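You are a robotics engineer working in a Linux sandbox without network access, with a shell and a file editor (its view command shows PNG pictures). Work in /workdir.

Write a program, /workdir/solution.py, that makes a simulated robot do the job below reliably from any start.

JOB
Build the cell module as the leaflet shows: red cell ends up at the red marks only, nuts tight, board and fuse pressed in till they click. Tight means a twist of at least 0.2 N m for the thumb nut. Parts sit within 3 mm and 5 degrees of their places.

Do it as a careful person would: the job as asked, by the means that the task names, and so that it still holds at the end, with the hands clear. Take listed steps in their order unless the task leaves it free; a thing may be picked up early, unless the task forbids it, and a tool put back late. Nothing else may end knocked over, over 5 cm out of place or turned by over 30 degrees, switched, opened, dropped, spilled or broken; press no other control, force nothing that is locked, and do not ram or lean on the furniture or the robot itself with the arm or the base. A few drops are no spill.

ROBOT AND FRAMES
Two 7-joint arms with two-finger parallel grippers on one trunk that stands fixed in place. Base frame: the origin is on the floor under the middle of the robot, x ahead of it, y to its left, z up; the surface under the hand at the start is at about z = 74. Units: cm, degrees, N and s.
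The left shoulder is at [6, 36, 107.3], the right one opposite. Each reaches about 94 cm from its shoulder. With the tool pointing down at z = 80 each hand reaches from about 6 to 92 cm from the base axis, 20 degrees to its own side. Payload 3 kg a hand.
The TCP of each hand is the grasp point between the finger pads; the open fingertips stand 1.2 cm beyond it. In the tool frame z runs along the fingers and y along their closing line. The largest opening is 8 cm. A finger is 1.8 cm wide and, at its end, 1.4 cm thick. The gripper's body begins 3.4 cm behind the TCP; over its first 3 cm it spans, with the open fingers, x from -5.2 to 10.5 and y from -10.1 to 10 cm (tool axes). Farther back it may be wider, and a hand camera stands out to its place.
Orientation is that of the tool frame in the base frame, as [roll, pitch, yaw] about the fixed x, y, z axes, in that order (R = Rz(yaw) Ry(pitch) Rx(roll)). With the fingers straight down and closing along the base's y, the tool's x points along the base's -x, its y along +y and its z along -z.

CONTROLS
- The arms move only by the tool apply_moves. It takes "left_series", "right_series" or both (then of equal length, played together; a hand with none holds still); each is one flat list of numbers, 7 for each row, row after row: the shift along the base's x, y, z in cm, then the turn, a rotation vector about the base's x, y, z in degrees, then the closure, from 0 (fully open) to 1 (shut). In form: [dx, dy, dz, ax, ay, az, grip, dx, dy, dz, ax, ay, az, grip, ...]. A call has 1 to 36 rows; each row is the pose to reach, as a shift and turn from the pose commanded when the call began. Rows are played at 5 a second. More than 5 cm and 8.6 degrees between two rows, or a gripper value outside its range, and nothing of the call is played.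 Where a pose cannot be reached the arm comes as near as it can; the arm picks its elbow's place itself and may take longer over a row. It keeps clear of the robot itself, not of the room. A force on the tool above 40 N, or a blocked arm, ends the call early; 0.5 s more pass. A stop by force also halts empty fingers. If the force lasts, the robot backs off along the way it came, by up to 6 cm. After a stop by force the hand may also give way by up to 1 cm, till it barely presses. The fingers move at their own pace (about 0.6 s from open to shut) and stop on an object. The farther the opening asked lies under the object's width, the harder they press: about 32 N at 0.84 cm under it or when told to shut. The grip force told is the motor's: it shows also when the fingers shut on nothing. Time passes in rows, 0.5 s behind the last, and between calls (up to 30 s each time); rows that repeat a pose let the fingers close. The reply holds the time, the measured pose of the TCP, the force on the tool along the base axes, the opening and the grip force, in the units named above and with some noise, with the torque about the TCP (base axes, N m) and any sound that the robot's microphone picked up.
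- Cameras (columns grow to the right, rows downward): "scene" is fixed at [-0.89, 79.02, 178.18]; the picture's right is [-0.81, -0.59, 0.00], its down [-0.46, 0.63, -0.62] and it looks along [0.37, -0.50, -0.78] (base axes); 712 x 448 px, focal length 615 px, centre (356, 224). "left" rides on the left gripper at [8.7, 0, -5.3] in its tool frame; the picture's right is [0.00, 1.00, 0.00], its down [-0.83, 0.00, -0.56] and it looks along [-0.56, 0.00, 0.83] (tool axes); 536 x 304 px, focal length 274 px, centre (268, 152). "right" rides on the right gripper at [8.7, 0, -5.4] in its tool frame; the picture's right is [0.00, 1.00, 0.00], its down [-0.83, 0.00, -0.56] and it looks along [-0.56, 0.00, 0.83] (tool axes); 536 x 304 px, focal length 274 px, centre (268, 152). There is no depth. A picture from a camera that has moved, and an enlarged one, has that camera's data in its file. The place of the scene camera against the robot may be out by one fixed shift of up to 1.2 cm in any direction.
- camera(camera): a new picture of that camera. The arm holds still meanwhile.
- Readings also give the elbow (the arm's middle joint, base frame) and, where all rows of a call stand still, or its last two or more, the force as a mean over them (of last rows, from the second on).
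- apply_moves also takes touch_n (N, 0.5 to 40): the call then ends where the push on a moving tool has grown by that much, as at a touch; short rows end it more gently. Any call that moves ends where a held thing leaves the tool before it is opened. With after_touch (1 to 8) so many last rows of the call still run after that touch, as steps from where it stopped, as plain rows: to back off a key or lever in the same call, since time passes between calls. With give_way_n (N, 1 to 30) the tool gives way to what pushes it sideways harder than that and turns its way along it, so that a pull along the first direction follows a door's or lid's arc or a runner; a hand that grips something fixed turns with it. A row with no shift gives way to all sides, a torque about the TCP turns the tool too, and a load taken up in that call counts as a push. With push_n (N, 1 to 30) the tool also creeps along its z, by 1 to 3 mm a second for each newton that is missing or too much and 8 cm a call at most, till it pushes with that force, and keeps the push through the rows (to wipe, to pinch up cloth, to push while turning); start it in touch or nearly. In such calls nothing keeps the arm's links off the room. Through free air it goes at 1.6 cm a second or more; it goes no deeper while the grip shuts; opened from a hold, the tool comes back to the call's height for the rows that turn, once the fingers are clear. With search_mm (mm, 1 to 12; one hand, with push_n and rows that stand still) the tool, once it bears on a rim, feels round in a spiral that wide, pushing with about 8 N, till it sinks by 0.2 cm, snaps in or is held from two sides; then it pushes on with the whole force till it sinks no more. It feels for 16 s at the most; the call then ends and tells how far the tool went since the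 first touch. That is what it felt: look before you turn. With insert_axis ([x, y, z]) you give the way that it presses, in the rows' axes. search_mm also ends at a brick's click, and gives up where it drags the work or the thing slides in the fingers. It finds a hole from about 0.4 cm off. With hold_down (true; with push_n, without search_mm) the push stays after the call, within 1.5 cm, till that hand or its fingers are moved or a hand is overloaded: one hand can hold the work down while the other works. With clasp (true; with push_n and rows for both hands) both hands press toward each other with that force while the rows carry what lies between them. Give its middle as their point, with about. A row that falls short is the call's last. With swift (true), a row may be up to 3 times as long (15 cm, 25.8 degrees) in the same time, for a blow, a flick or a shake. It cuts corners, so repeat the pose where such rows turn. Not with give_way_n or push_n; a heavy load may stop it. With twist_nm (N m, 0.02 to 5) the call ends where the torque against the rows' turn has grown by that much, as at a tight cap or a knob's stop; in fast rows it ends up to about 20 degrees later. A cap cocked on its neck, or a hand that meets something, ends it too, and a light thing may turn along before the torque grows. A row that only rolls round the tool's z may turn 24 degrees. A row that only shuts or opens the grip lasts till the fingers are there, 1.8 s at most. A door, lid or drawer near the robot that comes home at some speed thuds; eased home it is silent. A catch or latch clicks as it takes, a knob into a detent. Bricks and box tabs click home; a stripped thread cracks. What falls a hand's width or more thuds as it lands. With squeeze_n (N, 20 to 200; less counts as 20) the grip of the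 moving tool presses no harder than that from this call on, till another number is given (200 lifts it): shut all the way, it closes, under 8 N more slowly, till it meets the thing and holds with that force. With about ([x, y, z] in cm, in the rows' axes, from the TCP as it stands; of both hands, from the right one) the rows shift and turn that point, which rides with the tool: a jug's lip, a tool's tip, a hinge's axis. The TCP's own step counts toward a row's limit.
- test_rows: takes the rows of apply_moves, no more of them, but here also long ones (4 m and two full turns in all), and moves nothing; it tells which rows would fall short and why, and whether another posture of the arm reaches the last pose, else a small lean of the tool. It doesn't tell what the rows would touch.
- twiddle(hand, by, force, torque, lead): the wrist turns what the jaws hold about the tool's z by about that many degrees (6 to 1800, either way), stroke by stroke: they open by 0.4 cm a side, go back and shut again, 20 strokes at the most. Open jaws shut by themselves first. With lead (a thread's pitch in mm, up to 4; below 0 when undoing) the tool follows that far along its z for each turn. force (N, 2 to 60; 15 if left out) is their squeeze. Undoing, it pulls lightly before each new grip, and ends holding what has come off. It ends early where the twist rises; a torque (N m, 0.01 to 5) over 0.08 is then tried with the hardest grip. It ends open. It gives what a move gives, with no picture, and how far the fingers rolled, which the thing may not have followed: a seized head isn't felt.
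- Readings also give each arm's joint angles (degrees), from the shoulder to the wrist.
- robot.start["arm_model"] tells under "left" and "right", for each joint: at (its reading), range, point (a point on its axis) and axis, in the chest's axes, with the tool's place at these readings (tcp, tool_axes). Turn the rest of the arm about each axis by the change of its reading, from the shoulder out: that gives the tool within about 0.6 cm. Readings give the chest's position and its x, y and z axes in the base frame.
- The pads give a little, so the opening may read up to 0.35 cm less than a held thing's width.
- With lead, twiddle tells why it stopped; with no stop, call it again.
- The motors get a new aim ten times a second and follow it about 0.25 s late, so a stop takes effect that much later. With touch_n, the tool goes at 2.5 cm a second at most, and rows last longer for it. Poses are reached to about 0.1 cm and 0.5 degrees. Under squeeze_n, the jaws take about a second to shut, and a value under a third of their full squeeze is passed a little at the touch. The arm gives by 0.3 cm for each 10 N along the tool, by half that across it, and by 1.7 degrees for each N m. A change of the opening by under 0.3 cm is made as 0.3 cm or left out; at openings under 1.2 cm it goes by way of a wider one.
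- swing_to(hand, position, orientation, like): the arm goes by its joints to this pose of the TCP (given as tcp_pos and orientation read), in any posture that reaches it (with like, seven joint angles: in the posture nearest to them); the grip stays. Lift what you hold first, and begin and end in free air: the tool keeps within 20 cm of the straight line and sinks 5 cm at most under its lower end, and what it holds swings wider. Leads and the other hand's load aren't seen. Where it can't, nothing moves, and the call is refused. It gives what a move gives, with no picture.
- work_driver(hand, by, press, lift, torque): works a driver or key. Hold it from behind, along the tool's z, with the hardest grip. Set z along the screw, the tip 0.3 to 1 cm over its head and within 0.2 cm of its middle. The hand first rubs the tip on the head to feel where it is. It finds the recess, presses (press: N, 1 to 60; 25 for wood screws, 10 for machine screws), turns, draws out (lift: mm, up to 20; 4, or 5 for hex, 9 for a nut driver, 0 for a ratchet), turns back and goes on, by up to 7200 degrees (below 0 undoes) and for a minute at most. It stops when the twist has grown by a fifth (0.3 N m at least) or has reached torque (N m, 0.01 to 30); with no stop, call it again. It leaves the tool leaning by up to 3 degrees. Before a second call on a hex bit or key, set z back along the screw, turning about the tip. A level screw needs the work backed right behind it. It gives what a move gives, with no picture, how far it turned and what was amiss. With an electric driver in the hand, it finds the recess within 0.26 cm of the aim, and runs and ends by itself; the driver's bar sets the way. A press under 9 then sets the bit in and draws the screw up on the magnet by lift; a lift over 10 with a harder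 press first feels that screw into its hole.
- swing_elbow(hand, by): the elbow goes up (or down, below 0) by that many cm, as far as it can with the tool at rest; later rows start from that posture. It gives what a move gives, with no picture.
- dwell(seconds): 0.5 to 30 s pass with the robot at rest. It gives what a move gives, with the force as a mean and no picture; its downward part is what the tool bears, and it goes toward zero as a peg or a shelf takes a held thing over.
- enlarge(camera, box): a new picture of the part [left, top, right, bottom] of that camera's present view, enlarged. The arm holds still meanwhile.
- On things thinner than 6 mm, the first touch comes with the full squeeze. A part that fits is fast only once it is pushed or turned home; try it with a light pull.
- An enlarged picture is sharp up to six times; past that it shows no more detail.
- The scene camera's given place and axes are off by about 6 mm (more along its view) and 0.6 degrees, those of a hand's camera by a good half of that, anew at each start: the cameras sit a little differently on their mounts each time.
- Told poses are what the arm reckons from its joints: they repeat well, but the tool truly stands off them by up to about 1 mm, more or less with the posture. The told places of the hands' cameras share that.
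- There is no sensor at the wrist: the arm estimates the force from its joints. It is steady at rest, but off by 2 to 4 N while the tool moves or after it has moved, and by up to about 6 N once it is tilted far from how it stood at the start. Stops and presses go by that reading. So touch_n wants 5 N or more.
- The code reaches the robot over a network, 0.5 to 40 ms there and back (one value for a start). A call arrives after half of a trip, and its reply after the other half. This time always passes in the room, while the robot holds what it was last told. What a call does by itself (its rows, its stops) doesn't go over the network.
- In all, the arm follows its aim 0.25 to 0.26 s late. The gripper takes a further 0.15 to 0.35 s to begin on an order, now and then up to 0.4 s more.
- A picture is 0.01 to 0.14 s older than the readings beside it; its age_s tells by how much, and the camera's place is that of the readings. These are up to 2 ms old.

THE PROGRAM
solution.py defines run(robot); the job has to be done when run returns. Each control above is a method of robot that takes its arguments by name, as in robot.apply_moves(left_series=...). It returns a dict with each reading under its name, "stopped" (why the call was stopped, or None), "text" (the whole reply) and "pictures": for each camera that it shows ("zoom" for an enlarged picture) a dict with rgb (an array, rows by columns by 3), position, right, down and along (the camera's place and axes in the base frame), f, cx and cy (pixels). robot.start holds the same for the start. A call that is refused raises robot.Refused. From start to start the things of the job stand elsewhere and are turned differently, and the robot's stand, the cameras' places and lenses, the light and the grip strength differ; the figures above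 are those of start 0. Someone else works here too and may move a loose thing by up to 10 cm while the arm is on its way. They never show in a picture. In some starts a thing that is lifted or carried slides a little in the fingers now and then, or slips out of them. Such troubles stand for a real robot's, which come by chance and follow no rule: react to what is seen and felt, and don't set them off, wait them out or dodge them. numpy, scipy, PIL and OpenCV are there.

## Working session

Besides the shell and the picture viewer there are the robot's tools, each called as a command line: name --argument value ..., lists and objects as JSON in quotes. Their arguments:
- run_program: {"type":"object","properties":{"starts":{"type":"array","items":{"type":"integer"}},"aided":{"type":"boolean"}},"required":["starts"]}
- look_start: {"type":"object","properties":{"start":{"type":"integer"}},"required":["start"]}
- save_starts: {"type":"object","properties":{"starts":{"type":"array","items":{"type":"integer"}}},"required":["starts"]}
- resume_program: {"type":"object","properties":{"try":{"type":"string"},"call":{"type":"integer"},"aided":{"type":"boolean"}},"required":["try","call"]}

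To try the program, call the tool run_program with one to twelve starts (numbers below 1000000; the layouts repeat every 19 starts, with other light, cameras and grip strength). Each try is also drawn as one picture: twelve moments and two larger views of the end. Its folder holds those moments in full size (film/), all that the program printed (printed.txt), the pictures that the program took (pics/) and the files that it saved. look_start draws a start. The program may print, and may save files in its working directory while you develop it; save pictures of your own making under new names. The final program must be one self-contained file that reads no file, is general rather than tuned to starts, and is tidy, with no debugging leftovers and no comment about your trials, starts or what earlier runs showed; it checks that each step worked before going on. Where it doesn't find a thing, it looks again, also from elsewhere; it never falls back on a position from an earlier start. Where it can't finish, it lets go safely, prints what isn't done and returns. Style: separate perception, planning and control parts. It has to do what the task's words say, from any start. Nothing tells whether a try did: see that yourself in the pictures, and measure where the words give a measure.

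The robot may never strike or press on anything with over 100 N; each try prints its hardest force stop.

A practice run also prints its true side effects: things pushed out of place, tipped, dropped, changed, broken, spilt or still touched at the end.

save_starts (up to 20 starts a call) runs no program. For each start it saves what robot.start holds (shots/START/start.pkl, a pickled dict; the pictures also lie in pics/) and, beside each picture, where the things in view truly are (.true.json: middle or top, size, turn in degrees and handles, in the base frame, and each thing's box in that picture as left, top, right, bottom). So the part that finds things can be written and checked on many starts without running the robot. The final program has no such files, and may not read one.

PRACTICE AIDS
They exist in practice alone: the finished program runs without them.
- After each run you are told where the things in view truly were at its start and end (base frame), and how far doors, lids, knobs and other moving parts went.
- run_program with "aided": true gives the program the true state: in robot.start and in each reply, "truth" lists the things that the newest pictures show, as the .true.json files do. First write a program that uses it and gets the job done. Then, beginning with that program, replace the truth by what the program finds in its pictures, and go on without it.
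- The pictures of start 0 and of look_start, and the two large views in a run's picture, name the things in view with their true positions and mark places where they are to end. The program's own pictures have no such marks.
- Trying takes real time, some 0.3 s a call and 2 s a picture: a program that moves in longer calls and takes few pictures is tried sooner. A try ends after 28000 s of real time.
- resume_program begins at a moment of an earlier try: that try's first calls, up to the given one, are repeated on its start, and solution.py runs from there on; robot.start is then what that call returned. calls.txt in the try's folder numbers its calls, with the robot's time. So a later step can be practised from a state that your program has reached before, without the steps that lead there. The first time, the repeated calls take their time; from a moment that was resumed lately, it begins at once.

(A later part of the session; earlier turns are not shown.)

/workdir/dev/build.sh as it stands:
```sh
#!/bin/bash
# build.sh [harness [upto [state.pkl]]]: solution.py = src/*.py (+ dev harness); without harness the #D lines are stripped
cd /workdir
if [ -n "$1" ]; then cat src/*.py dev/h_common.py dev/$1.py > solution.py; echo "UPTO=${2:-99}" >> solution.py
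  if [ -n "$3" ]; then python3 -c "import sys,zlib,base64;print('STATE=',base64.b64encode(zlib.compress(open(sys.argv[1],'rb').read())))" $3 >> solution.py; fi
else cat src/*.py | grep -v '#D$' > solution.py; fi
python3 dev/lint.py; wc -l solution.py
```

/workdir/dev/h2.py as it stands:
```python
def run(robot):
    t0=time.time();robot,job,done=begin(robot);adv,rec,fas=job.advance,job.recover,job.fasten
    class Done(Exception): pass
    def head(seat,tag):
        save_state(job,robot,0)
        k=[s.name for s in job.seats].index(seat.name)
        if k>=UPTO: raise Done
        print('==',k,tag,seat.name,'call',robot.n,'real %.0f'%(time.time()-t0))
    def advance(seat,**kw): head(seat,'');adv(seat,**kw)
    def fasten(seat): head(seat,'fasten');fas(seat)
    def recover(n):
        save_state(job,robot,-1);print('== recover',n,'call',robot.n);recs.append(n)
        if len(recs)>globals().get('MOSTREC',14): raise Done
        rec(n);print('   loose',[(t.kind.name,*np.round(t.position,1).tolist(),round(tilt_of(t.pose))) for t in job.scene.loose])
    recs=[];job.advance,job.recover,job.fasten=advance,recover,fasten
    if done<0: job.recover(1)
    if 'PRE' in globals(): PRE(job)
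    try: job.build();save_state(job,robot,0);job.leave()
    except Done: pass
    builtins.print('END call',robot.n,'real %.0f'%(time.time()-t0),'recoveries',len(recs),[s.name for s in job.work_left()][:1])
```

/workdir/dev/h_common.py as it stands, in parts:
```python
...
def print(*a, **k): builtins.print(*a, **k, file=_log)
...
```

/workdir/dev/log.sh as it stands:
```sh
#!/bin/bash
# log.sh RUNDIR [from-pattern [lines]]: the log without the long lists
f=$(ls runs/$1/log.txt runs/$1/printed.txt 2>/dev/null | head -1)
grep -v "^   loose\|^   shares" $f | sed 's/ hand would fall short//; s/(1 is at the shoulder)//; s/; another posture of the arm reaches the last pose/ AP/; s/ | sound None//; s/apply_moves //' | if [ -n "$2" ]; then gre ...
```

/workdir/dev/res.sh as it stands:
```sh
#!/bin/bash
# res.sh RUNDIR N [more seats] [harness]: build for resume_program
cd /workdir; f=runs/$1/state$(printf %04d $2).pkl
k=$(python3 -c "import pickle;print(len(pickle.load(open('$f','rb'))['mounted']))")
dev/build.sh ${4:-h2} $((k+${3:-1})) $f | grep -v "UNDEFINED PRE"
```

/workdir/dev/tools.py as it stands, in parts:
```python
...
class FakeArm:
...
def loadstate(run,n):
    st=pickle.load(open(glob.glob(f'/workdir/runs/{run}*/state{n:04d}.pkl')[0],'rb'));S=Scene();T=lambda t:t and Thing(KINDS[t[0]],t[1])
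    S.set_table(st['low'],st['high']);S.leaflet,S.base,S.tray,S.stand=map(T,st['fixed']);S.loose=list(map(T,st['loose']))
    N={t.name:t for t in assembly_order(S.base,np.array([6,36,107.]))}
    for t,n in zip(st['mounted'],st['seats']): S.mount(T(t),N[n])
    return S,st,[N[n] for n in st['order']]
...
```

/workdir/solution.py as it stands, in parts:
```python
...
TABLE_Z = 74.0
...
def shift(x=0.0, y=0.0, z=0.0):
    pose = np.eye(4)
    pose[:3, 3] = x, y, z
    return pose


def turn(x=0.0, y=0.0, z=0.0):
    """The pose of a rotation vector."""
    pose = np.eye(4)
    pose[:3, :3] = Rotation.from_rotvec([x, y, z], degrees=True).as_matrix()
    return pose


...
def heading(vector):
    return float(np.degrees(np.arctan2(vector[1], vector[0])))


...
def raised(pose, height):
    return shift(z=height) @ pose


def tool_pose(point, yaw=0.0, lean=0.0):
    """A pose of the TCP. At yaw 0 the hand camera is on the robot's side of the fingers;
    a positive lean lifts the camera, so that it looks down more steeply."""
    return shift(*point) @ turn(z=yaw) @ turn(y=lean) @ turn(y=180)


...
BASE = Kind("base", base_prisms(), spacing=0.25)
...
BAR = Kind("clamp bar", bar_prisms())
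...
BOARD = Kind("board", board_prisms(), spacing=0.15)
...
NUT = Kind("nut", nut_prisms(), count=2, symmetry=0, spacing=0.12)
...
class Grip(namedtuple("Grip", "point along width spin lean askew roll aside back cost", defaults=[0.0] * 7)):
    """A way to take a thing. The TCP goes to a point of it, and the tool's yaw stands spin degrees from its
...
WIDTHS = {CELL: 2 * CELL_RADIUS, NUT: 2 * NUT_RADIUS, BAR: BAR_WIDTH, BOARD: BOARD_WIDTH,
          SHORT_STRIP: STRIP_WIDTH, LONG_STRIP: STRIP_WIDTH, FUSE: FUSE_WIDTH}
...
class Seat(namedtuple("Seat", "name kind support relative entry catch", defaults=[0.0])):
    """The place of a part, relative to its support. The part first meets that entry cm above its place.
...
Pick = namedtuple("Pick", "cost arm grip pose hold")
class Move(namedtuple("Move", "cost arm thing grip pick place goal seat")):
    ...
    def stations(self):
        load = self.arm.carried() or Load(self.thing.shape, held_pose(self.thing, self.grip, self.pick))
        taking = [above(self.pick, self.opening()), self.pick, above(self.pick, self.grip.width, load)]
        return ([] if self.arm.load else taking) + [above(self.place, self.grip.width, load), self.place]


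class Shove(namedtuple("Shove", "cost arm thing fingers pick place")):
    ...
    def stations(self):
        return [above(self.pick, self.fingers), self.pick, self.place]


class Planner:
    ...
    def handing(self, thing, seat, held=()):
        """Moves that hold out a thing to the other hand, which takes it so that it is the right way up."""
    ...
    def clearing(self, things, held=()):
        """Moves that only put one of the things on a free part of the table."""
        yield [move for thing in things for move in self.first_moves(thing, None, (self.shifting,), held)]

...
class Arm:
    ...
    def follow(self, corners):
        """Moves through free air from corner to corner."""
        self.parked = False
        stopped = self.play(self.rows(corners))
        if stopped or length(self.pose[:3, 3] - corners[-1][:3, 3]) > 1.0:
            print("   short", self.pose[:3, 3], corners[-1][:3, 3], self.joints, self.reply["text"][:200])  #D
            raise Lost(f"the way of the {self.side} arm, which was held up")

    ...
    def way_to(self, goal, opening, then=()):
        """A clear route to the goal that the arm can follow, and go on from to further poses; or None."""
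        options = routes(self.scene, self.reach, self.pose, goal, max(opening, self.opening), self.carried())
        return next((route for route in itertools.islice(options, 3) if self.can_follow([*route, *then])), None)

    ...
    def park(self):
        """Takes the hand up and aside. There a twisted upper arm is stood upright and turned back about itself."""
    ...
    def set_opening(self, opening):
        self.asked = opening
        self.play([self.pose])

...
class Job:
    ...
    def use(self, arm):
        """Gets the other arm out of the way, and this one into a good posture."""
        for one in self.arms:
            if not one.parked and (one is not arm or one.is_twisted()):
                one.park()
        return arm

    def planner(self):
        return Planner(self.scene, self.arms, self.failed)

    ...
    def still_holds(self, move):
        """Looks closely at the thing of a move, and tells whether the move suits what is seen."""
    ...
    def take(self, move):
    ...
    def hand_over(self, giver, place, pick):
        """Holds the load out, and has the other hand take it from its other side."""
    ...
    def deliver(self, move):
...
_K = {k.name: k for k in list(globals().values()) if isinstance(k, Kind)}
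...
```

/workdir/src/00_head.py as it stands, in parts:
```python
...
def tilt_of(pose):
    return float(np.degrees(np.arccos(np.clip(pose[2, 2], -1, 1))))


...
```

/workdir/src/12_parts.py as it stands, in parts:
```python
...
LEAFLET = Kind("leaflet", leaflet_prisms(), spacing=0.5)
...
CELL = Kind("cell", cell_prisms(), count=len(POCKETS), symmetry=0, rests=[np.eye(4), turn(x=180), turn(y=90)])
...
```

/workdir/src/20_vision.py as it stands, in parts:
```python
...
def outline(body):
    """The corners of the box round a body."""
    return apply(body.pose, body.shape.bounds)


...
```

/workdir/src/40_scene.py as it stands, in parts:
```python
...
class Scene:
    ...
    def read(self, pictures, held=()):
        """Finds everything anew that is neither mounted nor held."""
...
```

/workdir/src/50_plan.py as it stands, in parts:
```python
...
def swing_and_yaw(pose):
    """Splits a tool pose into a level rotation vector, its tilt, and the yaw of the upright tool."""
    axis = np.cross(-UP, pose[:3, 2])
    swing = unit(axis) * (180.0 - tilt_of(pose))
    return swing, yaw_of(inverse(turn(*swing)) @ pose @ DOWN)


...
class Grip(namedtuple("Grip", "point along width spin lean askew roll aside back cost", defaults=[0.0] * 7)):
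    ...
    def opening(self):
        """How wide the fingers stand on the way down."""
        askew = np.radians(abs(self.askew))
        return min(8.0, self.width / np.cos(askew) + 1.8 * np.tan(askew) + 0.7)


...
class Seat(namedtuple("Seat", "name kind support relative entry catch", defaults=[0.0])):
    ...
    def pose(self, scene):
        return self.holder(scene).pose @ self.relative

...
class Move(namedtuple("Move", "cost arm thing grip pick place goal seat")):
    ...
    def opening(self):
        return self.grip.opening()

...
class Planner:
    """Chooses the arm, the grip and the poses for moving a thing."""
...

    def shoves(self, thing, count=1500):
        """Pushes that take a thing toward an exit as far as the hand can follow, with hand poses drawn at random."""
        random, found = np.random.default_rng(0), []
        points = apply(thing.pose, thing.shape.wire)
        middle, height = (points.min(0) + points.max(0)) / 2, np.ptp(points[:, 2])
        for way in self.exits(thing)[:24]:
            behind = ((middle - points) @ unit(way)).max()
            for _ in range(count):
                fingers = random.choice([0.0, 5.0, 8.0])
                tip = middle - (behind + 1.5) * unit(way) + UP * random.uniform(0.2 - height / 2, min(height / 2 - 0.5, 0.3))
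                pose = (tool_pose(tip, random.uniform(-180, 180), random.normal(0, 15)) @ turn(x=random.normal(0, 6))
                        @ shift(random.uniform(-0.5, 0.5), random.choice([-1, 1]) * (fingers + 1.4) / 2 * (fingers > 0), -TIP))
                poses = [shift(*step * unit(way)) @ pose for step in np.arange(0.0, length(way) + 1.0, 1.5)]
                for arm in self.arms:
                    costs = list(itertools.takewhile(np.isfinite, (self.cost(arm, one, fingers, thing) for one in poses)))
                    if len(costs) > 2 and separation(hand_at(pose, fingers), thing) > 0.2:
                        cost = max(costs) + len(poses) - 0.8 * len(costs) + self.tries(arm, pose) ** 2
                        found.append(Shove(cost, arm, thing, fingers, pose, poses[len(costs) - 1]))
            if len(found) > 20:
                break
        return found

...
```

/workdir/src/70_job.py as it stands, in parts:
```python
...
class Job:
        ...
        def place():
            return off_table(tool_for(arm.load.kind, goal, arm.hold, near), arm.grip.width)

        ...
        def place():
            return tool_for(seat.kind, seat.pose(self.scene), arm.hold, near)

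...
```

```bash
cd /workdir; cat > /tmp/a.py <<'E'
exec(open('/workdir/dev/tools.py').read())
ims=[]
for n in (637,):
    S,st,seats=loadstate('051_start11',n);arms=[FakeArm(s) for s in('left','right')]
    t=[t for t in S.loose if t.kind is CELL][0];P=Planner(S,arms,[]);t0=time.time();print(t.position,S.leaflet.position,outline(S.leaflet).min(0),[(p.pose[:3,3]) for p in LEAFLET.shape.prisms])
    ms=sorted(P.shoves(t,15000),key=lambda m:m.cost);ex=[]
    for m in ms[:8]: print('  ',len(ms),round(m.cost,1),m.arm.side,m.pick[:3,3],m.place[:3,3],m.opening(),round(tilt_of(m.place)),swing_and_yaw(m.pick),'%.1fs'%(time.time()-t0))
E
python3 /tmp/a.py; grep -n "LEAFLET" -A6 src/12_parts.py | head -40; grep -n "def hand_prisms" -B12 -A16 src/12_parts.py
```

```text
[67.744  1.433 75.02 ] [68.582 -8.898 74.047] [ 68.287 -30.275  73.992] [array([0., 0., 0.]), array([0., 0., 0.])]
   2 15.9 left [68.153 11.25  75.883] [67.84   8.266 75.883] 8.0 164 (array([ -4.251, -15.131,   0.   ]), 1.7297954652839496) 56.9s
   2 17.1 right [68.153 11.25  75.883] [67.84   8.266 75.883] 8.0 164 (array([ -4.251, -15.131,   0.   ]), 1.7297954652839496) 56.9s
123:LEAFLET = Kind("leaflet", leaflet_prisms(), spacing=0.5)
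124-BASE = Kind("base", base_prisms(), spacing=0.25)
125-TRAY = Kind("tray", tray_prisms(), symmetry=180, spacing=0.4)
126-BAR = Kind("clamp bar", bar_prisms())
127-LONG_STRIP = Kind("long strip", long_strip_prisms())
128-SHORT_STRIP = Kind("short strip", strip_prisms(7.55, -2 * PITCH, "blue"), symmetry=180)
129-CELL = Kind("cell", cell_prisms(), count=len(POCKETS), symmetry=0, rests=[np.eye(4), turn(x=180), turn(y=90)])
145-
146-def pad_prisms():
147-    """The black pads of the wide open fingers and their white backs, as the hand's own camera sees them."""
148-    root = np.array([(4.96, -0.39), (5.86, -3.4), (6.6, -3.4), (6.6, -2.2), (5.4, -0.39)])
149-    prisms = []
150-    for side in (1, -1):
151-        inner, pad, back = (box(-1.08, 0.88, *sorted((side * y0, side * y1)), -0.39, 1.03, paint)
152-                            for y0, y1, paint in ((3.9, 4.4, "black"), (4.4, 4.96, "black"), (4.96, 5.4, "white")))
153-        prisms += [pad, *blunt(inner, back, Prism(root, -0.9, 0.88, "white", turn(z=90 * side) @ turn(x=90)))]
154-    return prisms
155-
156-
157:def hand_prisms(opening, margin):
158-    """The fingers, and with a margin the palm, its box, the camera on its stalk and the wrist."""
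159-    blocks = [(-2.2, 2.2, 10.1, -8.0, -3.4, 1.2), (-3.2, 3.2, 9.6, -10.5, -6.4, 2.5), (-5.2, -2.2, 1.8, -10.0, -4.55, 0.0),
160-              (2.2, 7.5, 1.2, -8.5, -5.8, 0.0), (-6.0, 6.0, 6.0, -28.0, -10.5, 5.0)]
161-    camera = np.array([(9.55, -4.7), (7.5, -6.0), (7.5, -7.8), (10.5, -7.8), (10.5, -6.2)]) + margin * np.array([0.5, 1.0])
162-    return finger_prisms(opening) + [Prism(camera, -2.2 - margin, 2.2 + margin, "unknown", turn(x=90))] + [
163-        box(x0 - margin, x1 + margin, -half - margin, half + margin, low - margin, high + margin, "unknown", corner)
164-        for x0, x1, half, low, high, corner in blocks]
```

```bash
cd /workdir; sed -i 's/def shoves(self, thing, count=1500)/def shoves(self, thing, count=3000)/' src/50_plan.py; dev/res.sh 036_start11 477 1
```

```text
2503 solution.py
```

resume_program --try "036_start11" --call 477 --aided true

```text
start 11: the program ran to its end; ended at 985 s after 188 calls; force stops 0; side effects: none; picture: runs/052_start11/film.png
truly, at the start (base frame, cm): battery base middle [59.1, -5.3, 79.4], turned -92.0 degrees; battery cell middle [65.4, 29.6, 77.5], turned 48.0 degrees; battery cell middle [47.5, 15.0, 77.9], turned 137.0 degrees; battery cell middle [69.6, 17.1, 75.0], turned 90.0 degrees; battery cell middle [52.5, 19.0, 77.9], turned -129.0 degrees; battery cell middle [54.9, 32.5, 77.5], turned -102.0 degrees; battery cell middle [57.5, 11.0, 77.9], turned -35.0 degrees; battery cell middle [52.5, 11.0, 77.9], turned 12.0 degrees; battery cell middle [73.0, 21.4, 77.5], turned -46.0 degrees; battery cell middle [47.5, 11.0, 77.9], turned 106.0 degrees; battery cell middle [62.5, 11.0, 77.9], turned 153.0 degrees; battery cell middle [52.5, 15.0, 77.9], turned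 -160.0 degrees; battery cell middle [38.8, 18.3, 77.5], turned 73.0 degrees; battery cell middle [57.5, 23.0, 77.9], turned -66.0 degrees; long contact strip middle [45.4, -22.9, 74.7], turned 52.0 degrees; short contact strip middle [46.4, -42.1, 74.7], turned 91.0 degrees
truly, at the end (base frame, cm): battery base middle [59.1, -5.4, 79.4], turned -92.0 degrees; battery cell middle [57.3, 2.1, 78.2], turned 16.0 degrees; battery cell middle [60.9, -10.3, 78.2], turned 121.0 degrees; battery cell middle [61.0, -2.9, 78.2], turned 174.0 degrees; battery cell middle [57.2, -0.4, 78.2], turned -146.0 degrees; battery cell middle [61.0, -7.9, 78.2], turned -133.0 degrees; battery cell middle [57.0, -10.3, 78.2], turned -51.0 degrees; battery cell middle [56.9, -12.7, 78.2], turned -5.0 degrees; battery cell middle [57.2, -2.8, 78.2], turned -77.0 degrees; battery cell middle [61.0, -5.4, 78.2], turned 104.0 degrees; battery cell middle [57.0, -7.8, 78.2], turned 136.0 degrees; battery cell middle [57.2, -5.3, 78.2], turned -169.0 degrees; battery cell middle [61.2, 2.0, 78.2], turned -135.0 degrees; battery cell middle [61.1, -0.4, 78.2], turned -83.0 degrees; long contact strip middle [45.4, -22.9, 74.7], turned 52.0 degrees; short contact strip middle [46.4, -42.1, 74.7], turned 91.0 degrees
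END call 665 real 253 recoveries 3 ['blue strip']
```

```bash
cd /workdir; W=180 dev/log.sh $(ls runs | tail -1) | head -70
```

```text
== recover 1 call 477
   unwind left [76.6, -13.9, -88.0, 111.4, -15.0, 69.8, -6.2]
== 12  cell 1 of the short row call 503 real 25
  strange 0.0  [1]  look cell 3 share 0.81 [-0.08 -0.09 -0.03] [65.77  0.57 75.04] 89 [0.68]
== 12  cell 1 of the short row call 515 real 81
  shoved 5.0 [65.37 -7.41 77.13] [65.63  0.08 77.13] [65.63 -0.31 77.22]
Looking again for the cell, which had to be pushed free.
== recover 1 call 522
== 12  cell 1 of the short row call 545 real 152
  strange 0.0  [2]  look cell 3 share 0.91 [-0.05 -0.07 -0.  ] [65.47  7.45 75.06] 90 [0.63]
  gripped left 7.06 [0. 0. 0.] 2 [  7.  -90.   -0.   -2.2   2.5   0.    0.    1.3] [0.02 0.01 0.  ]
  [3]  hold 0.89 [ 0.01 -0.02  0.05] [-0.29  0.03  0.22]
  strange 0.0  put down False 0.06132054215505889
== 12  cell 1 of the short row call 570 real 190
  strange 0.0  [4]  look cell 3 share 0.91 [ 0.07 -0.01 -0.03] [64.07 33.32 75.02] 90 [0.6]
  gripped left 2.02 [0.  0.  2.4] 2 [  2.1 180.  -30.    0.    0.    0.    0.    0. ] [ 0.02  0.08 -0.04]
   call 589 STOP stopped in row 4 (left hand): the held thing left the tool; the commanded pose is now the measured one
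Looking again for the cell, which slipped out of the fingers.
== recover 2 call 590
== 12  cell 1 of the short row call 613 real 222
  strange 0.0  [5]  look cell 3 share 0.95 [ 0.07 -0.04 -0.05] [63.33 34.25 75.06] 89 [0.61]
  gripped left 2.04 [0.  0.  1.2] 2 [  2.1 180.  -30.    0.    0.    0.    0.    0.5] [-0.03 -0.02  0.  ]
  [6]  hold 0.72 [ 0.09 -0.01  0.01] [-0.02 -0.32 -0.04]
  strange 0.0  put down False 0.12706523033709516
== 12  cell 1 of the short row call 638 real 239
   unwind left [10.1, 0.0, -27.1, 112.1, -0.1, 67.8, -16.7]
  strange 0.0  [7]  look cell 1 share 0.81 [-0.01  0.04 -0.02] [ 53.99 -20.62  77.47] 0 [0.27]
  gripped right 2.04 [0.  0.  3.4] None [ 2.1 75.   0.   0.   0.   0.   0.   0. ] [ 0.02 -0.01  0.02]
  [8]  place base 1 0.96 [ 0.09 -0.   -0.01 -0.   -0.   -0.09]
  [9]  hold 0.96 [-0.07  0.01  0.01] [-0.15 -0.48 -0.  ]
  [10]  place base 1 1.00 [ 0.08 -0.01 -0.01 -0.   -0.   -0.03]
  seat False -0.18 [-1.0, 0.9, 2.9] [-0.01  0.02]
  [11]  inspect 1 0.91 [ 0.06 -0.03 -0.09 -0.07  0.29  0.06]
```

```bash
cd /workdir; sed -n 1,144p src/12_parts.py
```

```text
PITCH, ROW_Y, POCKET_FLOOR, POCKET_RIM = 2.48, 1.955, 0.6, 2.0
STUD_X, BAR_Z, STUD_TOP, THREAD_PITCH = 10.22, 8.52, 10.8, 0.1
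CELL_LENGTH, CELL_RADIUS, CELL_FOOT = 7.0, 1.04, 0.73
STRIP_HEIGHT, STRIP_WIDTH = 1.38, 2.78
BAR_HEIGHT, BAR_WIDTH, BOARD_X, PAD_TOP, HOLDER_X, HOLDER_TOP = 0.9, 4.82, -2.03, 1.13, 5.59, 2.1
NUT_HEIGHT, NUT_RADIUS, BOARD_HEIGHT, BOARD_WIDTH = 1.4, 1.27, 1.3, 3.4
FUSE_WIDTH, FUSE_HEIGHT, FUSE_THICKNESS, BLADE_LENGTH = 2.9, 2.0, 0.9, 1.1
TRAY_FLOOR, STAND_TOP = 0.4, 1.56

Pocket = namedtuple("Pocket", "x y red_up")
POCKETS = [Pocket((place - 3) * PITCH, y, place % 2 == 0)
           for y, count in ((-ROW_Y, 7), (ROW_Y, 6)) for place in range(count)]


def base_prisms():
    """x runs toward the end with the yellow key, and the key is on the short row's side."""
    prisms = [*blunt(box(-11.6, 11.6, -4.58, 4.58, 0.0, POCKET_FLOOR, "plate", corner=1.0)),
              box(6.48, 8.52, 0.94, 2.98, POCKET_FLOOR, 2.04, "yellow", corner=0.12)]
    inner, outer = 1.14, 1.36
    for x, y, red_up in POCKETS:
        prisms += [disc(x, y, 0.65, CELL_FOOT - FILM, CELL_FOOT, "plate"),
                   disc(x, np.sign(y) * 3.95, 0.5, 0.68, 0.68 + FILM, "red" if red_up else "black"),
                   box(x + inner, x + outer, y - inner, y + inner, POCKET_FLOOR, POCKET_RIM, "wall")]
        prisms += blunt(disc(x, y, 1.03, 0.68, 0.68 + FILM, "red" if red_up else "wall"))
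    for y, last in ((-ROW_Y, 3 * PITCH), (ROW_Y, 2 * PITCH)):
        first = -3 * PITCH
        prisms += [box(first - outer, last + outer, y - outer, y - inner, POCKET_FLOOR, POCKET_RIM, "wall"),
                   box(first - outer, last + outer, y + inner, y + outer, POCKET_FLOOR, POCKET_RIM, "wall"),
                   box(first - outer, first - inner, y - inner, y + inner, POCKET_FLOOR, POCKET_RIM, "wall")]
    for x in (-STUD_X, STUD_X):
        prisms += [disc(x, 0, 0.53, POCKET_FLOOR, BAR_Z, "steel"), disc(x, 0, 0.32, BAR_Z, STUD_TOP, "steel")]
    return prisms


def cell_prisms():
    """The origin is the cell's middle, and z points to its red end."""
    return [disc(0, 0, CELL_RADIUS, -3.49, 2.34, "green"), disc(0, 0, CELL_RADIUS, 2.34, 3.5, "red"),
            disc(0, 0, 0.79, -3.49 - FILM, -3.49, "silver"), *blunt(disc(0, 0, 0.5, 3.5, 3.5 + FILM, "silver"))]


def strip_prisms(half, first_link, paint):
    prisms = [box(-half, half, -STRIP_WIDTH / 2, STRIP_WIDTH / 2, 0.0, STRIP_HEIGHT - 0.04, paint, corner=0.1)]
    for x in first_link + 2 * PITCH * np.arange(3):
        prisms.append(box(x - 1.78, x + 1.78, -0.52, 0.52, STRIP_HEIGHT - 0.04, STRIP_HEIGHT, "silver", corner=0.51))
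    return prisms


def long_strip_prisms():
    """x points away from the end with the copper square."""
    square = box(-8.3, -6.6, -0.85, 0.85, STRIP_HEIGHT - 0.04, STRIP_HEIGHT, "copper")
    return strip_prisms(8.8, -1.5 * PITCH, "orange") + blunt(square)


def bar_prisms():
    """x points to the end with the fuse holder."""
    top = BAR_HEIGHT
    prisms = [box(-11.35, 11.35, -BAR_WIDTH / 2, BAR_WIDTH / 2, 0.0, top, "white", corner=0.8),
              box(-5.94, -4.97, -1.39, 1.39, top, PAD_TOP, "black"), box(0.9, 1.87, -1.39, 1.39, top, PAD_TOP, "black"),
              box(-4.97, -3.89, -1.15, 1.15, top, top + FILM, "yellow"),
              box(HOLDER_X - 0.67, HOLDER_X + 0.67, -1.78, 1.78, top, HOLDER_TOP, "black", corner=0.15),
              box(HOLDER_X - 0.16, HOLDER_X + 0.16, -1.35, 1.35, HOLDER_TOP, HOLDER_TOP + FILM, "hole")]
    prisms += [disc(x, 0, 0.35, top, top + FILM, "hole") for x in (-STUD_X, STUD_X)]
    for along, across in itertools.product((-1, 1), repeat=2):
        for (x0, x1), (y0, y1) in (((4.26, 4.56), (0.8, 2.05)), ((3.2, 4.26), (1.75, 2.05))):
            prisms += blunt(box(*sorted(BOARD_X + along * np.array([x0, x1])), *sorted([across * y0, across * y1]),
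                                top, 1.74, "white"))
    return prisms


def board_prisms():
    """x points away from the yellow connector."""
    half = BOARD_WIDTH / 2
    return [box(-4.19, 4.19, -half, half, 0.0, 0.19, "pcb"), box(-2.58, 4.19, -half, half, 0.19, BOARD_HEIGHT, "fins"),
            box(-4.01, -2.89, -1.39, 1.39, 0.19, 1.07, "yellow", corner=0.08)]


def fuse_prisms():
    """The origin is where the blades leave the body; they point along -z."""
    return [box(-1.44, 1.44, -0.43, 0.43, 0.03, FUSE_HEIGHT - 0.03, "red", corner=0.1),
            box(0.46, 1.24, -0.04, 0.04, -BLADE_LENGTH, 0.03, "silver"),
            box(-1.24, -0.46, -0.04, 0.04, -BLADE_LENGTH, 0.03, "silver")]


def stand_prisms():
    """The slot for the fuse runs along x."""
    return [box(-2.49, 2.49, -1.97, 1.97, 0.0, 0.35, "black"),
            box(-1.97, 1.97, 0.21, 0.88, 0.35, STAND_TOP, "black"), box(-1.97, 1.97, -0.88, -0.21, 0.35, STAND_TOP, "black")]


def nut_prisms():
    return [disc(0, 0, NUT_RADIUS, 0.46, NUT_HEIGHT, "brass"), disc(0, 0, 0.33, -FILM, NUT_HEIGHT + FILM, "hole"),
            *blunt(disc(0, 0, 0.7, 0.0, 0.46, "brass"))]


def tray_prisms():
    prisms = [box(-9.74, 9.74, -8.23, 8.23, 0.0, TRAY_FLOOR, "tray", corner=0.6)]
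    for x, y in itertools.product(np.arange(-7.5, 8, 5), np.arange(-6, 7, 4)):
        prisms += [box(x + a, x + b, y + c, y + d, TRAY_FLOOR, 1.5, "rim") for a, b, c, d in
                   ((-1.45, 1.45, -1.45, -1.15), (-1.45, 1.45, 1.15, 1.45), (-1.45, -1.15, -1.15, 1.15), (1.15, 1.45, -1.15, 1.15))]
    return prisms


def leaflet_prisms():
    """The origin is the middle of its foot. It leans back toward x, and the space under it counts as filled."""
    return [box(0.0, 0.3, -21.1, 21.1, 0.15, 31.5, "paper", pose=turn(y=29.5)),
            Prism(np.array([(0.3, 0.0), (16.0, 0.0), (16.0, 27.4)]), -21.0, 21.0, "unknown", turn(x=90))]


class Kind:
    """A sort of thing: its shape, how many there are, and the turns in which it can rest.

    symmetry is the smallest turn about its own z that leaves it the same; 0 stands for any turn.
    """

    def __init__(self, name, prisms, count=1, symmetry=360, rests=(np.eye(4),), spacing=0.2):
        self.name, self.count, self.symmetry = name, count, symmetry
        self.shape = Shape(prisms, spacing)
        self.rests = [raised(rest, -apply(rest, self.shape.wire)[:, 2].min()) for rest in rests]


LEAFLET = Kind("leaflet", leaflet_prisms(), spacing=0.5)
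BASE = Kind("base", base_prisms(), spacing=0.25)
TRAY = Kind("tray", tray_prisms(), symmetry=180, spacing=0.4)
BAR = Kind("clamp bar", bar_prisms())
LONG_STRIP = Kind("long strip", long_strip_prisms())
SHORT_STRIP = Kind("short strip", strip_prisms(7.55, -2 * PITCH, "blue"), symmetry=180)
CELL = Kind("cell", cell_prisms(), count=len(POCKETS), symmetry=0, rests=[np.eye(4), turn(x=180), turn(y=90)])
BOARD = Kind("board", board_prisms(), spacing=0.15)
STAND = Kind("fuse stand", stand_prisms(), symmetry=180, spacing=0.12)
FUSE = Kind("fuse", fuse_prisms(), symmetry=180, rests=[turn(x=90)], spacing=0.1)
NUT = Kind("nut", nut_prisms(), count=2, symmetry=0, spacing=0.12)
PARTS = (BAR, LONG_STRIP, SHORT_STRIP, CELL, BOARD, FUSE, NUT)


def finger_prisms(opening, margin=0.0):
    """The two fingers in the tool frame: each a pad, and a root that flares outward behind it."""
    tip, thick, half = 1.2 + margin, 1.4 + margin, 0.9 + margin
    pad = np.array([(0.0, tip), (0.0, -0.5), (thick, -0.5), (thick, tip)])
    root = np.array([(0.0, -0.5), (0.0, -3.4), (thick + 1.2, -3.4), (thick + 1.2, -2.2), (thick, -0.5)])
    return [Prism(outline, -half, half, "unknown", turn(z=side) @ shift(x=opening / 2 - margin / 2) @ turn(x=90))
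            for side in (90, -90) for outline in (pad, root)]
```

```bash
cd /workdir; cat src/30_survey.py
```

```text
# ======================================================================================
# Perception: finding the things on the table
# ======================================================================================

GRID = 3.0  # map cells in a cm
MAP_LOW, MAP_HIGH = np.array([12.0, -80.0]), np.array([105.0, 70.0])
LEAST_GAIN = 0.15
Layer = namedtuple("Layer", "paint upward height weights")


class Thing(Body):
    def __init__(self, kind, pose):
        super().__init__(kind.shape, pose)
        self.kind, self.seat, self.astray, self.fast = kind, None, False, False


def likeness(colours, paint, upward=1.0):
    """From 1 for the own colour of a paint, given by index, down to 0 for one that it cannot show."""
    alike = np.exp(-0.5 * np.square((colours - shaded(paint, upward)) / PAINT_SPREAD[paint]).sum(-1))
    return np.where(paint == PAINT_INDEX["unknown"], np.float32(0.4), alike)


def balanced(picture):
    """The picture's colours with the light's strength and cast taken out, going by the table."""
    colours = picture.colours[::4, ::4].reshape(-1, 3)
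    nominal = colour_space(PAINTS["table"][0])
    table = nominal
    for width in (0.2, 0.12, 0.1):
        alike = np.linalg.norm(colours[:, 1:] - table[1:], axis=1) < width
        if alike.mean() < 0.03:
            return picture.colours
        table = np.median(colours[alike], axis=0)
    return picture.colours - table + nominal


class Canvas:
    """A picture, with how well the things drawn into it so far explain each of its pixels."""

    def __init__(self, picture, stride=1):
        self.picture, self.stride, self.eye = picture, stride, picture.pose[:3, 3]
        self.colours = balanced(picture)[::stride, ::stride]
        self.pixels = np.dstack(np.meshgrid(*(np.arange(0, count, stride) + 0.5 for count in picture.size)))
        self.rays = picture.rays(self.pixels)
        self.depth = (TABLE_Z - self.eye[2]) / np.minimum(self.rays[..., 2], -1e-3)
        self.explained = likeness(self.colours, PAINT_INDEX["table"])
        self.open = np.ones(self.depth.shape, np.float32)
        for rider in picture.riders:
            self.draw(rider, screen=True)

    def render(self, body):
        """The pixels where the body would show, with its depth and its likeness there."""
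        corners = self.picture.project(apply(body.pose, body.shape.bounds))
        low, high = (np.clip(end / self.stride, 0, self.depth.shape[::-1]).astype(int)
                     for end in (corners.min(0), corners.max(0) + self.stride))
        rows, columns = (grid.ravel() for grid in np.mgrid[low[1]:high[1], low[0]:high[0]])
        back = inverse(body.pose)
        depth, paint, normal = body.shape.cast(apply(back, self.eye), self.rays[rows, columns] @ back[:3, :3].T)
        front = depth < self.depth[rows, columns]
        where = rows[front], columns[front]
        return where, depth[front], likeness(self.colours[where], paint[front], normal[front] @ body.pose[2, :3])

    def draw(self, body, screen=False):
        """Adds a body. Nothing is searched for where a screen shows."""
        where, depth, alike = self.render(body)
        self.depth[where], self.explained[where] = depth, alike
        if screen:
            self.open[where], self.explained[where] = 0.0, np.maximum(alike, 0.3)

    def rewards(self, paints):
        """For each pixel, how much better each of the paints would explain it."""
        return np.dstack([likeness(self.colours, paint, 0.7) - self.explained for paint in paints])

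    def sight(self, points):
        """The rows and columns of points, and whether the camera would see them there."""
        pixels = self.picture.project(points)
        columns, rows = np.moveaxis(np.clip(pixels / self.stride, 0, np.array(self.depth.shape[::-1]) - 1).astype(int), -1, 0)
        near = np.square(points - self.eye).sum(-1) < np.square(self.depth[rows, columns] + 0.2)
        return rows, columns, near & self.picture.shows(pixels)


def gain(canvases, body, mean=True):
    """How much better its pixels are explained with the body than without."""
    total, count = 0.0, 0
    for canvas in canvases:
        where, _, alike = canvas.render(body)
        total, count = total + (alike - canvas.explained[where]).sum(), count + len(alike)
    return total / max(count, 100) if mean else total


def hunt(canvases, body, spreads, count=1200):
    """The pose that explains the pictures best, of many drawn ever more closely round the best so far."""
    random, (points, paints, normals) = np.random.default_rng(0), body.shape.skin
    used, layer = np.unique(paints, return_inverse=True)
    rewards, poses = [canvas.rewards(used) for canvas in canvases], body.pose[None]
    for scale in 0.65 ** np.arange(9):
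        steps = scale * random.multivariate_normal(np.zeros(6), spreads, count)
        changes = np.tile(np.eye(4), (count, 1, 1))
        changes[:, :3, :3], changes[:, :3, 3] = Rotation.from_rotvec(steps[:, 3:], degrees=True).as_matrix(), steps[:, :3]
        poses = np.vstack([poses, poses[np.arange(count) % len(poses)] @ changes])
        axes = poses[:, :3, :3].transpose(0, 2, 1)
        spots, facing, scores = points @ axes + poses[:, None, :3, 3], normals @ axes, 0.0
        for canvas, reward in zip(canvases, rewards):
            (rows, columns, seen), back = canvas.sight(spots), canvas.eye - spots
            area = np.maximum((back * facing).sum(-1), 0) / np.square(back).sum(-1) ** 1.5 * canvas.picture.focal ** 2
            worth = reward[rows, columns, layer]
            scores = scores + (seen * area * np.maximum(worth, (1.1 - scale) * worth)).sum(1)
        poses = poses[np.argsort(-scores)[:40]]
    return poses[0]


class Finder:
    """Searches a top view, made of several pictures, for things that those drawn so far leave unexplained."""

    def __init__(self, pictures):
        self.pictures, self.canvases, self.drawn = pictures, [Canvas(picture) for picture in pictures], []
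        self.low, self.high = MAP_LOW, MAP_HIGH

    def top_view(self, images, height):
        """The mean of one image for each picture, laid flat at a height over the table; rows run along y."""
        xs, ys = np.meshgrid(*(np.arange(low, high, 1 / GRID) for low, high in zip(self.low, self.high)))
        points = np.dstack([xs, ys, np.full_like(xs, TABLE_Z + height)])
        total, weight = 0.0, 0.0
        for canvas, image in zip(self.canvases, images):
            where = (canvas.picture.project(points) - 0.5).astype(np.float32)
            total = total + cv2.remap(image * canvas.open, where, None, cv2.INTER_LINEAR)
            weight = weight + cv2.remap(canvas.open, where, None, cv2.INTER_LINEAR)
        return total / np.maximum(weight, 1.0)

    def find_table(self):
        """Narrows the search to the table top, and gives its near right and far left corners."""
        seen = (self.top_view([canvas.explained for canvas in self.canvases], 0.0) > 0.3).astype(np.uint8)
        seen = cv2.morphologyEx(seen, cv2.MORPH_OPEN, np.ones((5, 5), np.uint8))
        count, _, stats, _ = cv2.connectedComponentsWithStats(seen)
        pieces = stats[1:count][stats[1:count, cv2.CC_STAT_AREA] > 150 * GRID ** 2]
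        if not len(pieces):
            raise Lost("the table")
        self.narrow(*(self.low + corner / GRID for corner in (pieces[:, :2].min(0), (pieces[:, :2] + pieces[:, 2:4]).max(0))))
        return self.low, self.high

    def narrow(self, low, high):
        self.low, self.high = low, high
        for canvas in self.canvases:
            spots = canvas.picture.on_level(canvas.pixels, TABLE_Z)[..., :2]
            canvas.explained[((spots < low) | (spots > high)).any(-1)] = 0.3

    def add(self, body, screen=False):
        self.drawn.append(body)
        for canvas in self.canvases:
            canvas.draw(body, screen)

    def candidates(self, kind, rest, most):
        """The poses at which the kind's top view, resting in that way, fits best."""
        layers = top_layers(kind, rest)
        views = [self.top_view([likeness(canvas.colours, layer.paint, layer.upward) - canvas.explained
                                for canvas in self.canvases], layer.height) for layer in layers]
        size = len(layers[0].weights)
        span = 360 if tilt_of(rest) % 180 > 1 else kind.symmetry
        yaws = np.arange(0, max(span, 1), min(15.0, np.degrees(0.8 / kind.shape.radius)))
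        if kind is LEAFLET:
            yaws = np.arange(-12.0, 13.0, 2.0)
        scores = []
        for yaw in yaws:
            spin = cv2.getRotationMatrix2D((size // 2, size // 2), -yaw, 1.0)
            kernels = [cv2.warpAffine(np.float32(layer.weights), spin, (size, size)) for layer in layers]
            scores.append(sum(cv2.filter2D(view, -1, kernel, borderType=cv2.BORDER_CONSTANT)
                              for view, kernel in zip(views, kernels)))
        scores = np.array(scores)
        peaks = np.argwhere((scores == maximum_filter(scores, 5, mode="wrap")) & (scores > 0.08))
        peaks = peaks[np.argsort(-scores[tuple(peaks.T)])][:most]
        return [flat_pose(*(self.low + np.array([column, row]) / GRID), yaws[turned]) @ rest for turned, row, column in peaks]

    def find(self, kind, count, floor=lambda pose: 0.0, guesses=()):
        """Up to count things of a kind. floor gives the height of what lies under a pose."""
        poses = [raised(pose, floor(pose)) for rest in kind.rests for pose in self.candidates(kind, rest, 2 * count + 3)]
        gains = {thing: gain(self.canvases, thing) for thing in (Thing(kind, pose) for pose in [*poses, *guesses])}
        found, fitted = [], set()
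        while gains and len(found) < count:
            thing = max(gains, key=lambda one: gains[one] + 0.1 * (one not in fitted))
            if gains[thing] < (LEAST_GAIN if thing in fitted else LEAST_GAIN / 2):
                del gains[thing]
            elif thing not in fitted:
                fitted.add(thing)
                reach, rounds = (1.5, 8) if kind is LEAFLET else (0.6, 4)
                share = fit(self.pictures, {thing: resting_doubt(thing, reach)}, self.drawn, reach, rounds)
                thing.agreement = share  #D
                gains[thing] = gain(self.canvases, thing) * (share > 0.25 and self.has_room(thing))
            else:
                if kind.symmetry == 360 and gain(self.canvases, Thing(kind, thing.pose @ turn(z=180))) > gains[thing]:
                    thing.pose = thing.pose @ turn(z=180)
                found.append(thing)
                self.add(thing, screen=kind is LEAFLET)
                thing.gain = gains[thing]  #D
                del gains[thing]
                for other in gains:
                    if length(other.position - thing.position) < 12 and len(found) < count and gains[other]:
                        gains[other] = gain(self.canvases, other) * (separation(other, thing) > -0.5)
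        return found

    def has_room(self, thing):
        return all(separation(thing, other) > -1.0 for other in self.drawn)

    def hot_spots(self, kind, most):
        """The points over the table where the pictures agree best on an unexplained patch of the kind's colours."""
        paints, counts = np.unique(kind.shape.skin[1], return_counts=True)
        axes = [np.arange(low, high) for low, high in zip([*self.low, TABLE_Z + 0.5], [*self.high, TABLE_Z + 13])]
        points, scores = np.stack(np.meshgrid(*axes, indexing="ij"), -1), 0.0
        for canvas in self.canvases:
            rows, columns, seen = canvas.sight(points)
            reward = canvas.rewards(paints[counts > 0.15 * counts.sum()]).max(-1)
            scores = scores + seen * np.maximum(reward, 0.3 * reward)[rows, columns]
        scores = gaussian_filter(scores, 0.7)
        peaks = (scores == maximum_filter(scores, 5)) & (scores > 0.1)
        return points[peaks][np.argsort(-scores[peaks])][:most]

    def best_flip(self, thing, bias=1.0):
        """The thing, or a like one turned over or round if that fits better by more than the bias."""
        middle = shift(*(thing.shape.low + thing.shape.high) / 2)
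        flips = [turn(y=180)] if not thing.kind.symmetry else [turn(x=180), turn(y=180), turn(z=180)]
        rivals = [Thing(thing.kind, thing.pose @ middle @ flip @ inverse(middle)) for flip in flips]
        for rival in rivals:
            rival.astray = thing.astray
            fit(self.pictures, {rival: resting_doubt(rival, 0.4)}, self.drawn, reach=0.6, rounds=6)
        self.ratios = [gain(self.canvases, rival, mean=False) / gain(self.canvases, thing, mean=False) for rival in rivals]  #D
        return max([thing, *rivals], key=lambda one: gain(self.canvases, one, mean=False) * (bias if one is thing else 1.0))

    def best_near(self, thing, shift_doubt, turn_doubt):
        """A like thing at whatever pose near its own fits best, whichever way up."""
        found = Thing(thing.kind, hunt(self.canvases, thing, np.diag(np.square([shift_doubt] * 3 + [turn_doubt] * 3))))
        found.astray = True
        fit(self.pictures, {found: resting_doubt(found, 0.3)}, self.drawn, reach=0.4, rounds=6)
        return self.best_flip(found)

    def find_astray(self, kind, guesses):
        """A thing that may have fallen anywhere and lie anyhow, or None. guesses are doubtful finds of it."""
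        rivals = [self.best_near(Thing(kind, shift(*spot)), 0.8 + kind.shape.radius / 4, 100.0) for spot in self.hot_spots(kind, 2)]
        scores = {thing: gain(self.canvases, thing, mean=False) * (1.15 if thing in guesses else 1.0)
                  for thing in [*rivals, *guesses] if gain(self.canvases, thing) > LEAST_GAIN}
        thing = max(scores, key=scores.get, default=None)
        print("   astray", kind.name, [(t in guesses, np.round(t.position, 1), round(tilt_of(t.pose)), round(v), round(agreement(self.pictures, [t], self.drawn), 2)) for t, v in scores.items()])  #D
        if thing:
            self.add(thing)
        return thing


def is_lying(thing):
    """Whether a thing has fallen over; a cell that leans counts, too."""
    return abs(tilt_of(thing.pose) - 90) < (78 if thing.kind is CELL else 45)


def is_upright(thing):
    """Whether a thing stands as it will be mounted; a cell may do so on either end."""
    return not is_lying(thing) and (thing.kind is CELL or tilt_of(thing.pose) < 25)


def keep_on_table(thing):
    """Lifts a thing that was measured too deep."""
    thing.pose = raised(thing.pose, max(0.0, TABLE_Z - 0.05 - lowest(thing)))


def resting_doubt(thing, reach):
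    """The doubt about a thing at rest; one that has fallen may be propped on something."""
    height, tilt = (0.25, 5.0) if is_lying(thing) or thing.astray else (0.06, 0.3)
    return doubt(thing.pose, [reach, reach, height, tilt, tilt, 6.0])


def top_layers(kind, rest):
    """The kind as seen from above, in layers of one paint and height each.

    A last layer rings it and counts against it, so that a part is not found inside a larger patch of its colour.
    """
    reach = int(np.linalg.norm(apply(rest, kind.shape.wire)[:, :2], axis=1).max() * GRID) + 4
    xs, ys = np.mgrid[-reach:reach + 1, -reach:reach + 1][::-1] / GRID
    back, eye = inverse(rest), 1000 * UP
    rays = unit(np.column_stack([xs.ravel(), ys.ravel(), np.zeros(xs.size)]) - eye)
    depth, paints, _ = kind.shape.cast(apply(back, eye), rays @ back[:3, :3].T)
    covered = np.isfinite(depth).reshape(xs.shape)
    heights = np.where(covered, (eye[2] + np.nan_to_num(depth, posinf=0) * rays[:, 2]).reshape(xs.shape), np.inf)
    paints, layers = paints.reshape(xs.shape), []
    ceiling = 7.5 if kind is LEAFLET else 13.5
    for paint, level in itertools.product(np.unique(paints[covered]), np.arange(0, ceiling, 1.5)):
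        mask = (paints == paint) & (heights >= level) & (heights < level + 1.5)
        if mask.sum() > 0.01 * covered.sum():
            layers.append(Layer(paint, 1.0, heights[mask].mean(), mask))
    if kind is CELL and heights.min() > 3:
        core = np.hypot(xs, ys) < 0.8
        layers += [Layer(PAINT_INDEX["green"], 0.0, height, core) for height in (2.2, 3.5, 4.8)]
    area = sum(layer.weights.sum() for layer in layers)
    ring = cv2.dilate(np.uint8(heights < ceiling), np.ones((7, 7), np.uint8)).astype(bool) & ~covered
    against = max(layers, key=lambda layer: layer.weights.sum())._replace(weights=-0.3 * ring / ring.sum())
    if kind is LEAFLET:
        against = against._replace(height=0.0, weights=3 * against.weights)
    return [layer._replace(weights=layer.weights / area) for layer in layers] + [against]
```

```bash
cd /workdir; for s in 37 38 39 40; do echo $s; grep "^== 1[3-9]" runs/048_start$s/log.txt | awk '{printf "%s:%s ", $2, $(NF-2)}'; echo; done
cat > dev/h4.py <<'E'
exec_src=None
def PRE(job):
    global upright_grips
    kind,how=_K[FAULT[0]],FAULT[1]
    S=job.scene;thing=[t for t in S.loose if t.kind is kind][0]
    if how=='flip':
        keep=upright_grips
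        def upright_grips(t):
            if t.pose[2,2]>0: return keep(t)
            h={NUT:0.0,BAR:-0.5,BOARD:-0.1}.get(t.kind,0.0)
            if t.kind is NUT: return [Grip((0,0,h),None,WIDTHS[NUT],s) for s in range(0,360,15)]
            return [Grip((x,0,h),0,WIDTHS[t.kind],s) for x in (0,2,-2) for s in (0,180)]
        ms=sorted(job.planner().handing(thing,Seat('flip',kind,BASE,turn(x=180),0)),key=lambda m:m.cost)
        upright_grips=keep
        m=next(m for m in ms if job.use(m.arm).way_to(m.stations()[0],m.opening(),then=m.stations()[1:]))
        job.still_holds(m);job.take(m);job.hand_over(m.arm,m.place,m.goal);arm=m.goal.arm
        held=[Pick(0.0,arm,arm.grip,arm.pose,arm.hold)]
        m=min(next(job.planner().clearing([thing],held)),key=lambda m:m.cost);job.deliver(m)
    else:
        m=min(next(job.planner().clearing([thing])),key=lambda m:m.cost);arm=job.use(m.arm)
        job.still_holds(m);job.take(m)
        out=heading(m.place[:3,3]-arm.reach.shoulder)
        goal=tool_pose([*m.place[:2,3],TABLE_Z+FAULT[3]],out+(180 if how=='lean' else 90))@(turn(y=FAULT[2]) if how=='lean' else turn(x=FAULT[2]))
        arm.follow([raised(arm.pose,20),raised(goal,10),goal]);arm.load=None;arm.set_opening(8.0)
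        arm.follow([arm.pose@shift(z=-6),raised(arm.pose@shift(z=-6),15)]);arm.park()
    job.just_seen=[];job.failed=[]
    print('== FAULT DONE');job.recover(1)
E
cat > dev/fault.sh <<'E'
#!/bin/bash
# fault.sh RUNDIR N more "('nut','lean',90,10)"
cd /workdir; cat dev/h4.py dev/h2.py > dev/h5.py; dev/res.sh $1 $2 $3 h5 | grep -v "UNDEFINED FAULT"; echo "FAULT=$4" >> solution.py
E
chmod +x dev/fault.sh
```

```text
37
13:448 14:483 15:515 16:548 17:586 16:624 18:737 18:757 19:789 
38
13:642 14:675 15:707 16:740 16:778 17:815 16:857 18:966 18:995 19:1024 19:1052 
39
13:425 14:460 14:479 15:512 16:545 17:583 16:624 18:721 18:744 19:773 19:799 
40
13:446 14:479 14:499 15:532 16:565 17:603 16:641 18:730 18:750 19:780 19:805 
```

```bash
cd /workdir; dev/fault.sh 048_start37 515 1 "('clamp bar','flip')"
```

```text
2530 solution.py
```

resume_program --try "048_start37" --call 515 --aided true

```text
start 37: the program ran to its end; ended at 927 s after 129 calls; force stops 0; side effects: none; picture: runs/053_start37/film.png
truly, at the start (base frame, cm): battery base middle [63.2, -8.7, 79.4], turned -85.0 degrees; battery cell middle [64.3, 18.8, 77.9], turned 91.0 degrees; battery cell middle [54.3, 14.7, 77.9], turned 138.0 degrees; battery cell middle [69.3, 14.9, 77.9], turned -175.0 degrees; battery cell middle [59.3, 18.8, 77.9], turned -128.0 degrees; battery cell middle [46.6, 20.5, 77.5], turned 85.0 degrees; battery cell middle [64.4, 10.8, 77.9], turned -34.0 degrees; battery cell middle [59.1, 4.3, 75.5], turned 177.0 degrees; battery cell middle [82.7, 25.1, 77.5], turned 118.0 degrees; battery cell middle [54.4, 10.7, 77.9], turned 107.0 degrees; battery cell middle [78.7, 16.0, 77.5], turned -112.0 degrees; battery cell middle [59.3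, 14.8, 77.9], turned -159.0 degrees; battery cell middle [54.3, 18.7, 77.9], turned -112.0 degrees; battery cell middle [64.2, 22.8, 77.9], turned -65.0 degrees; long contact strip middle [49.0, -30.6, 74.7], turned -173.0 degrees; short contact strip middle [47.5, -42.8, 74.7], turned 92.0 degrees
truly, at the end (base frame, cm): battery base middle [63.2, -8.7, 79.4], turned -85.0 degrees; battery cell middle [61.5, -11.4, 78.2], turned 65.0 degrees; battery cell middle [60.9, -4.0, 78.2], turned 128.0 degrees; battery cell middle [61.9, -16.4, 78.2], turned 160.0 degrees; battery cell middle [65.6, -13.5, 78.2], turned -154.0 degrees; battery cell middle [60.6, -1.5, 78.2], turned 75.0 degrees; battery cell middle [61.3, -9.0, 78.2], turned -44.0 degrees; battery cell middle [65.0, -6.1, 78.2], turned -13.0 degrees; battery cell middle [65.4, -11.1, 78.2], turned 92.0 degrees; battery cell middle [61.7, -13.9, 78.2], turned 96.0 degrees; battery cell middle [61.1, -6.5, 78.2], turned -138.0 degrees; long contact strip middle [61.3, -9.0, 81.8], turned -85.0 degrees; short contact strip middle [65.1, -7.3, 81.8], turned 95.0 degrees; clamp bar middle [63.3, -8.7, 83.6], turned -85.0 degrees; thumb nut middle [47.2, 4.3, 74.7], turned -172.0 degrees; thumb nut middle [52.6, -7.5, 74.7], turned 28.0 degrees
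END call 644 real 91 recoveries 1 ['first nut']
```

```bash
cd /workdir; W=200 dev/log.sh $(ls runs | tail -1) | head -70
```

```text
  strange 0.0  [1]  look clamp bar 1 share 0.98 [ 0.07 -0.05 -0.03] [ 62.02 -37.5   73.96] 0 [0.75 0.75 0.78]
  gripped right 4.75 [-2.   0.   1.3] 0 [  4.8 180.    0.    0.    0.    0.    0.    0.5] [-0.03 -0.01 -0.07]
  [2]  hold 0.87 [-0.03  0.    0.05] [-0.04 -0.36  0.05]
  taken over 4.73 4.82 [0.2, -3.7, 8.1] [-3.8, -1.4, -0.1]
  [3]  hold 0.91 [-0.   -0.    0.22] [-0.   -0.28  0.02]
  strange 0.0  put down False -0.08774099058742024
== FAULT DONE
== recover 1 call 547
   unwind left [10.0, 0.1, -27.0, 111.8, -0.1, 68.2, -16.8]
== 15  clamp bar call 571 real 40
  strange 0.0  [4]  look clamp bar 1 share 0.98 [-0.01  0.07 -0.01] [ 50.78 -18.39  76.02] 180 [0.71 0.72 1.  ]
  gripped right 4.75 [0.9 0.  0.5] 1 [ 4.8 90.   0.   0.   0.  -0.   0.   0.6] [-0.05 -0.03  0.02]
  [5]  hold 0.37 [-0.    0.01  0.06] [-0.   -0.01  0.06]
  [6]  [7]  [8]  [9]  [10]  [11]  [12]  hold 0.86 [ 0.76 -0.01  0.26] [ 0.01 -1.22 -0.08]
  taken over 4.75 4.82 [2.3, -1.7, 7.5] [-3.3, -1.0, 1.0]
   unwind right [-37.9, -0.1, 20.8, 112.1, 0.4, 67.8, -17.1]
== 15  clamp bar call 596 real 65
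  [13]  hold 0.37 [0.   0.01 0.22] [-0.02  0.06  0.19]
  [14]  [15]  [16]  [17]  [18]  [19]  [20]  hold 0.70 [-0.57  0.01  0.13] [-0.04 -0.43  0.16]
  strange 0.0  put down False 0.016723613325368092
== 15  clamp bar call 607 real 73
   unwind left [9.8, 0.0, -26.8, 112.0, 0.1, 68.2, -17.1]
  strange 0.0  [21]  look clamp bar 1 share 0.98 [-0.04  0.11 -0.03] [ 50.96 -18.56  73.97] 0 [0.75 0.75 0.76]
  gripped right 4.75 [-2.   0.   1.3] 0 [  4.8 180.    0.    0.    0.    0.    0.    0.5] [ 0.03  0.03 -0.04]
  [22]  place base 2 0.89 [ 0.    0.1  -0.04 -0.   -0.    0.28]
  [23]  hold 0.81 [-0.1   0.01  0.02] [-0.06 -0.36  0.02]
   call 636 STOP stopped in row 15 (right hand): touch
  seat True 0.05 [-4.6, -1.1, 0.5] [ 0.06 -0.01]
  [24]  inspect 2 0.84 [ 0.01  0.09 -0.02  0.06  0.22  0.18]
```

```bash
cd /workdir; dev/fault.sh 048_start37 737 1 "('board','flip')"
```

```text
2530 solution.py
```

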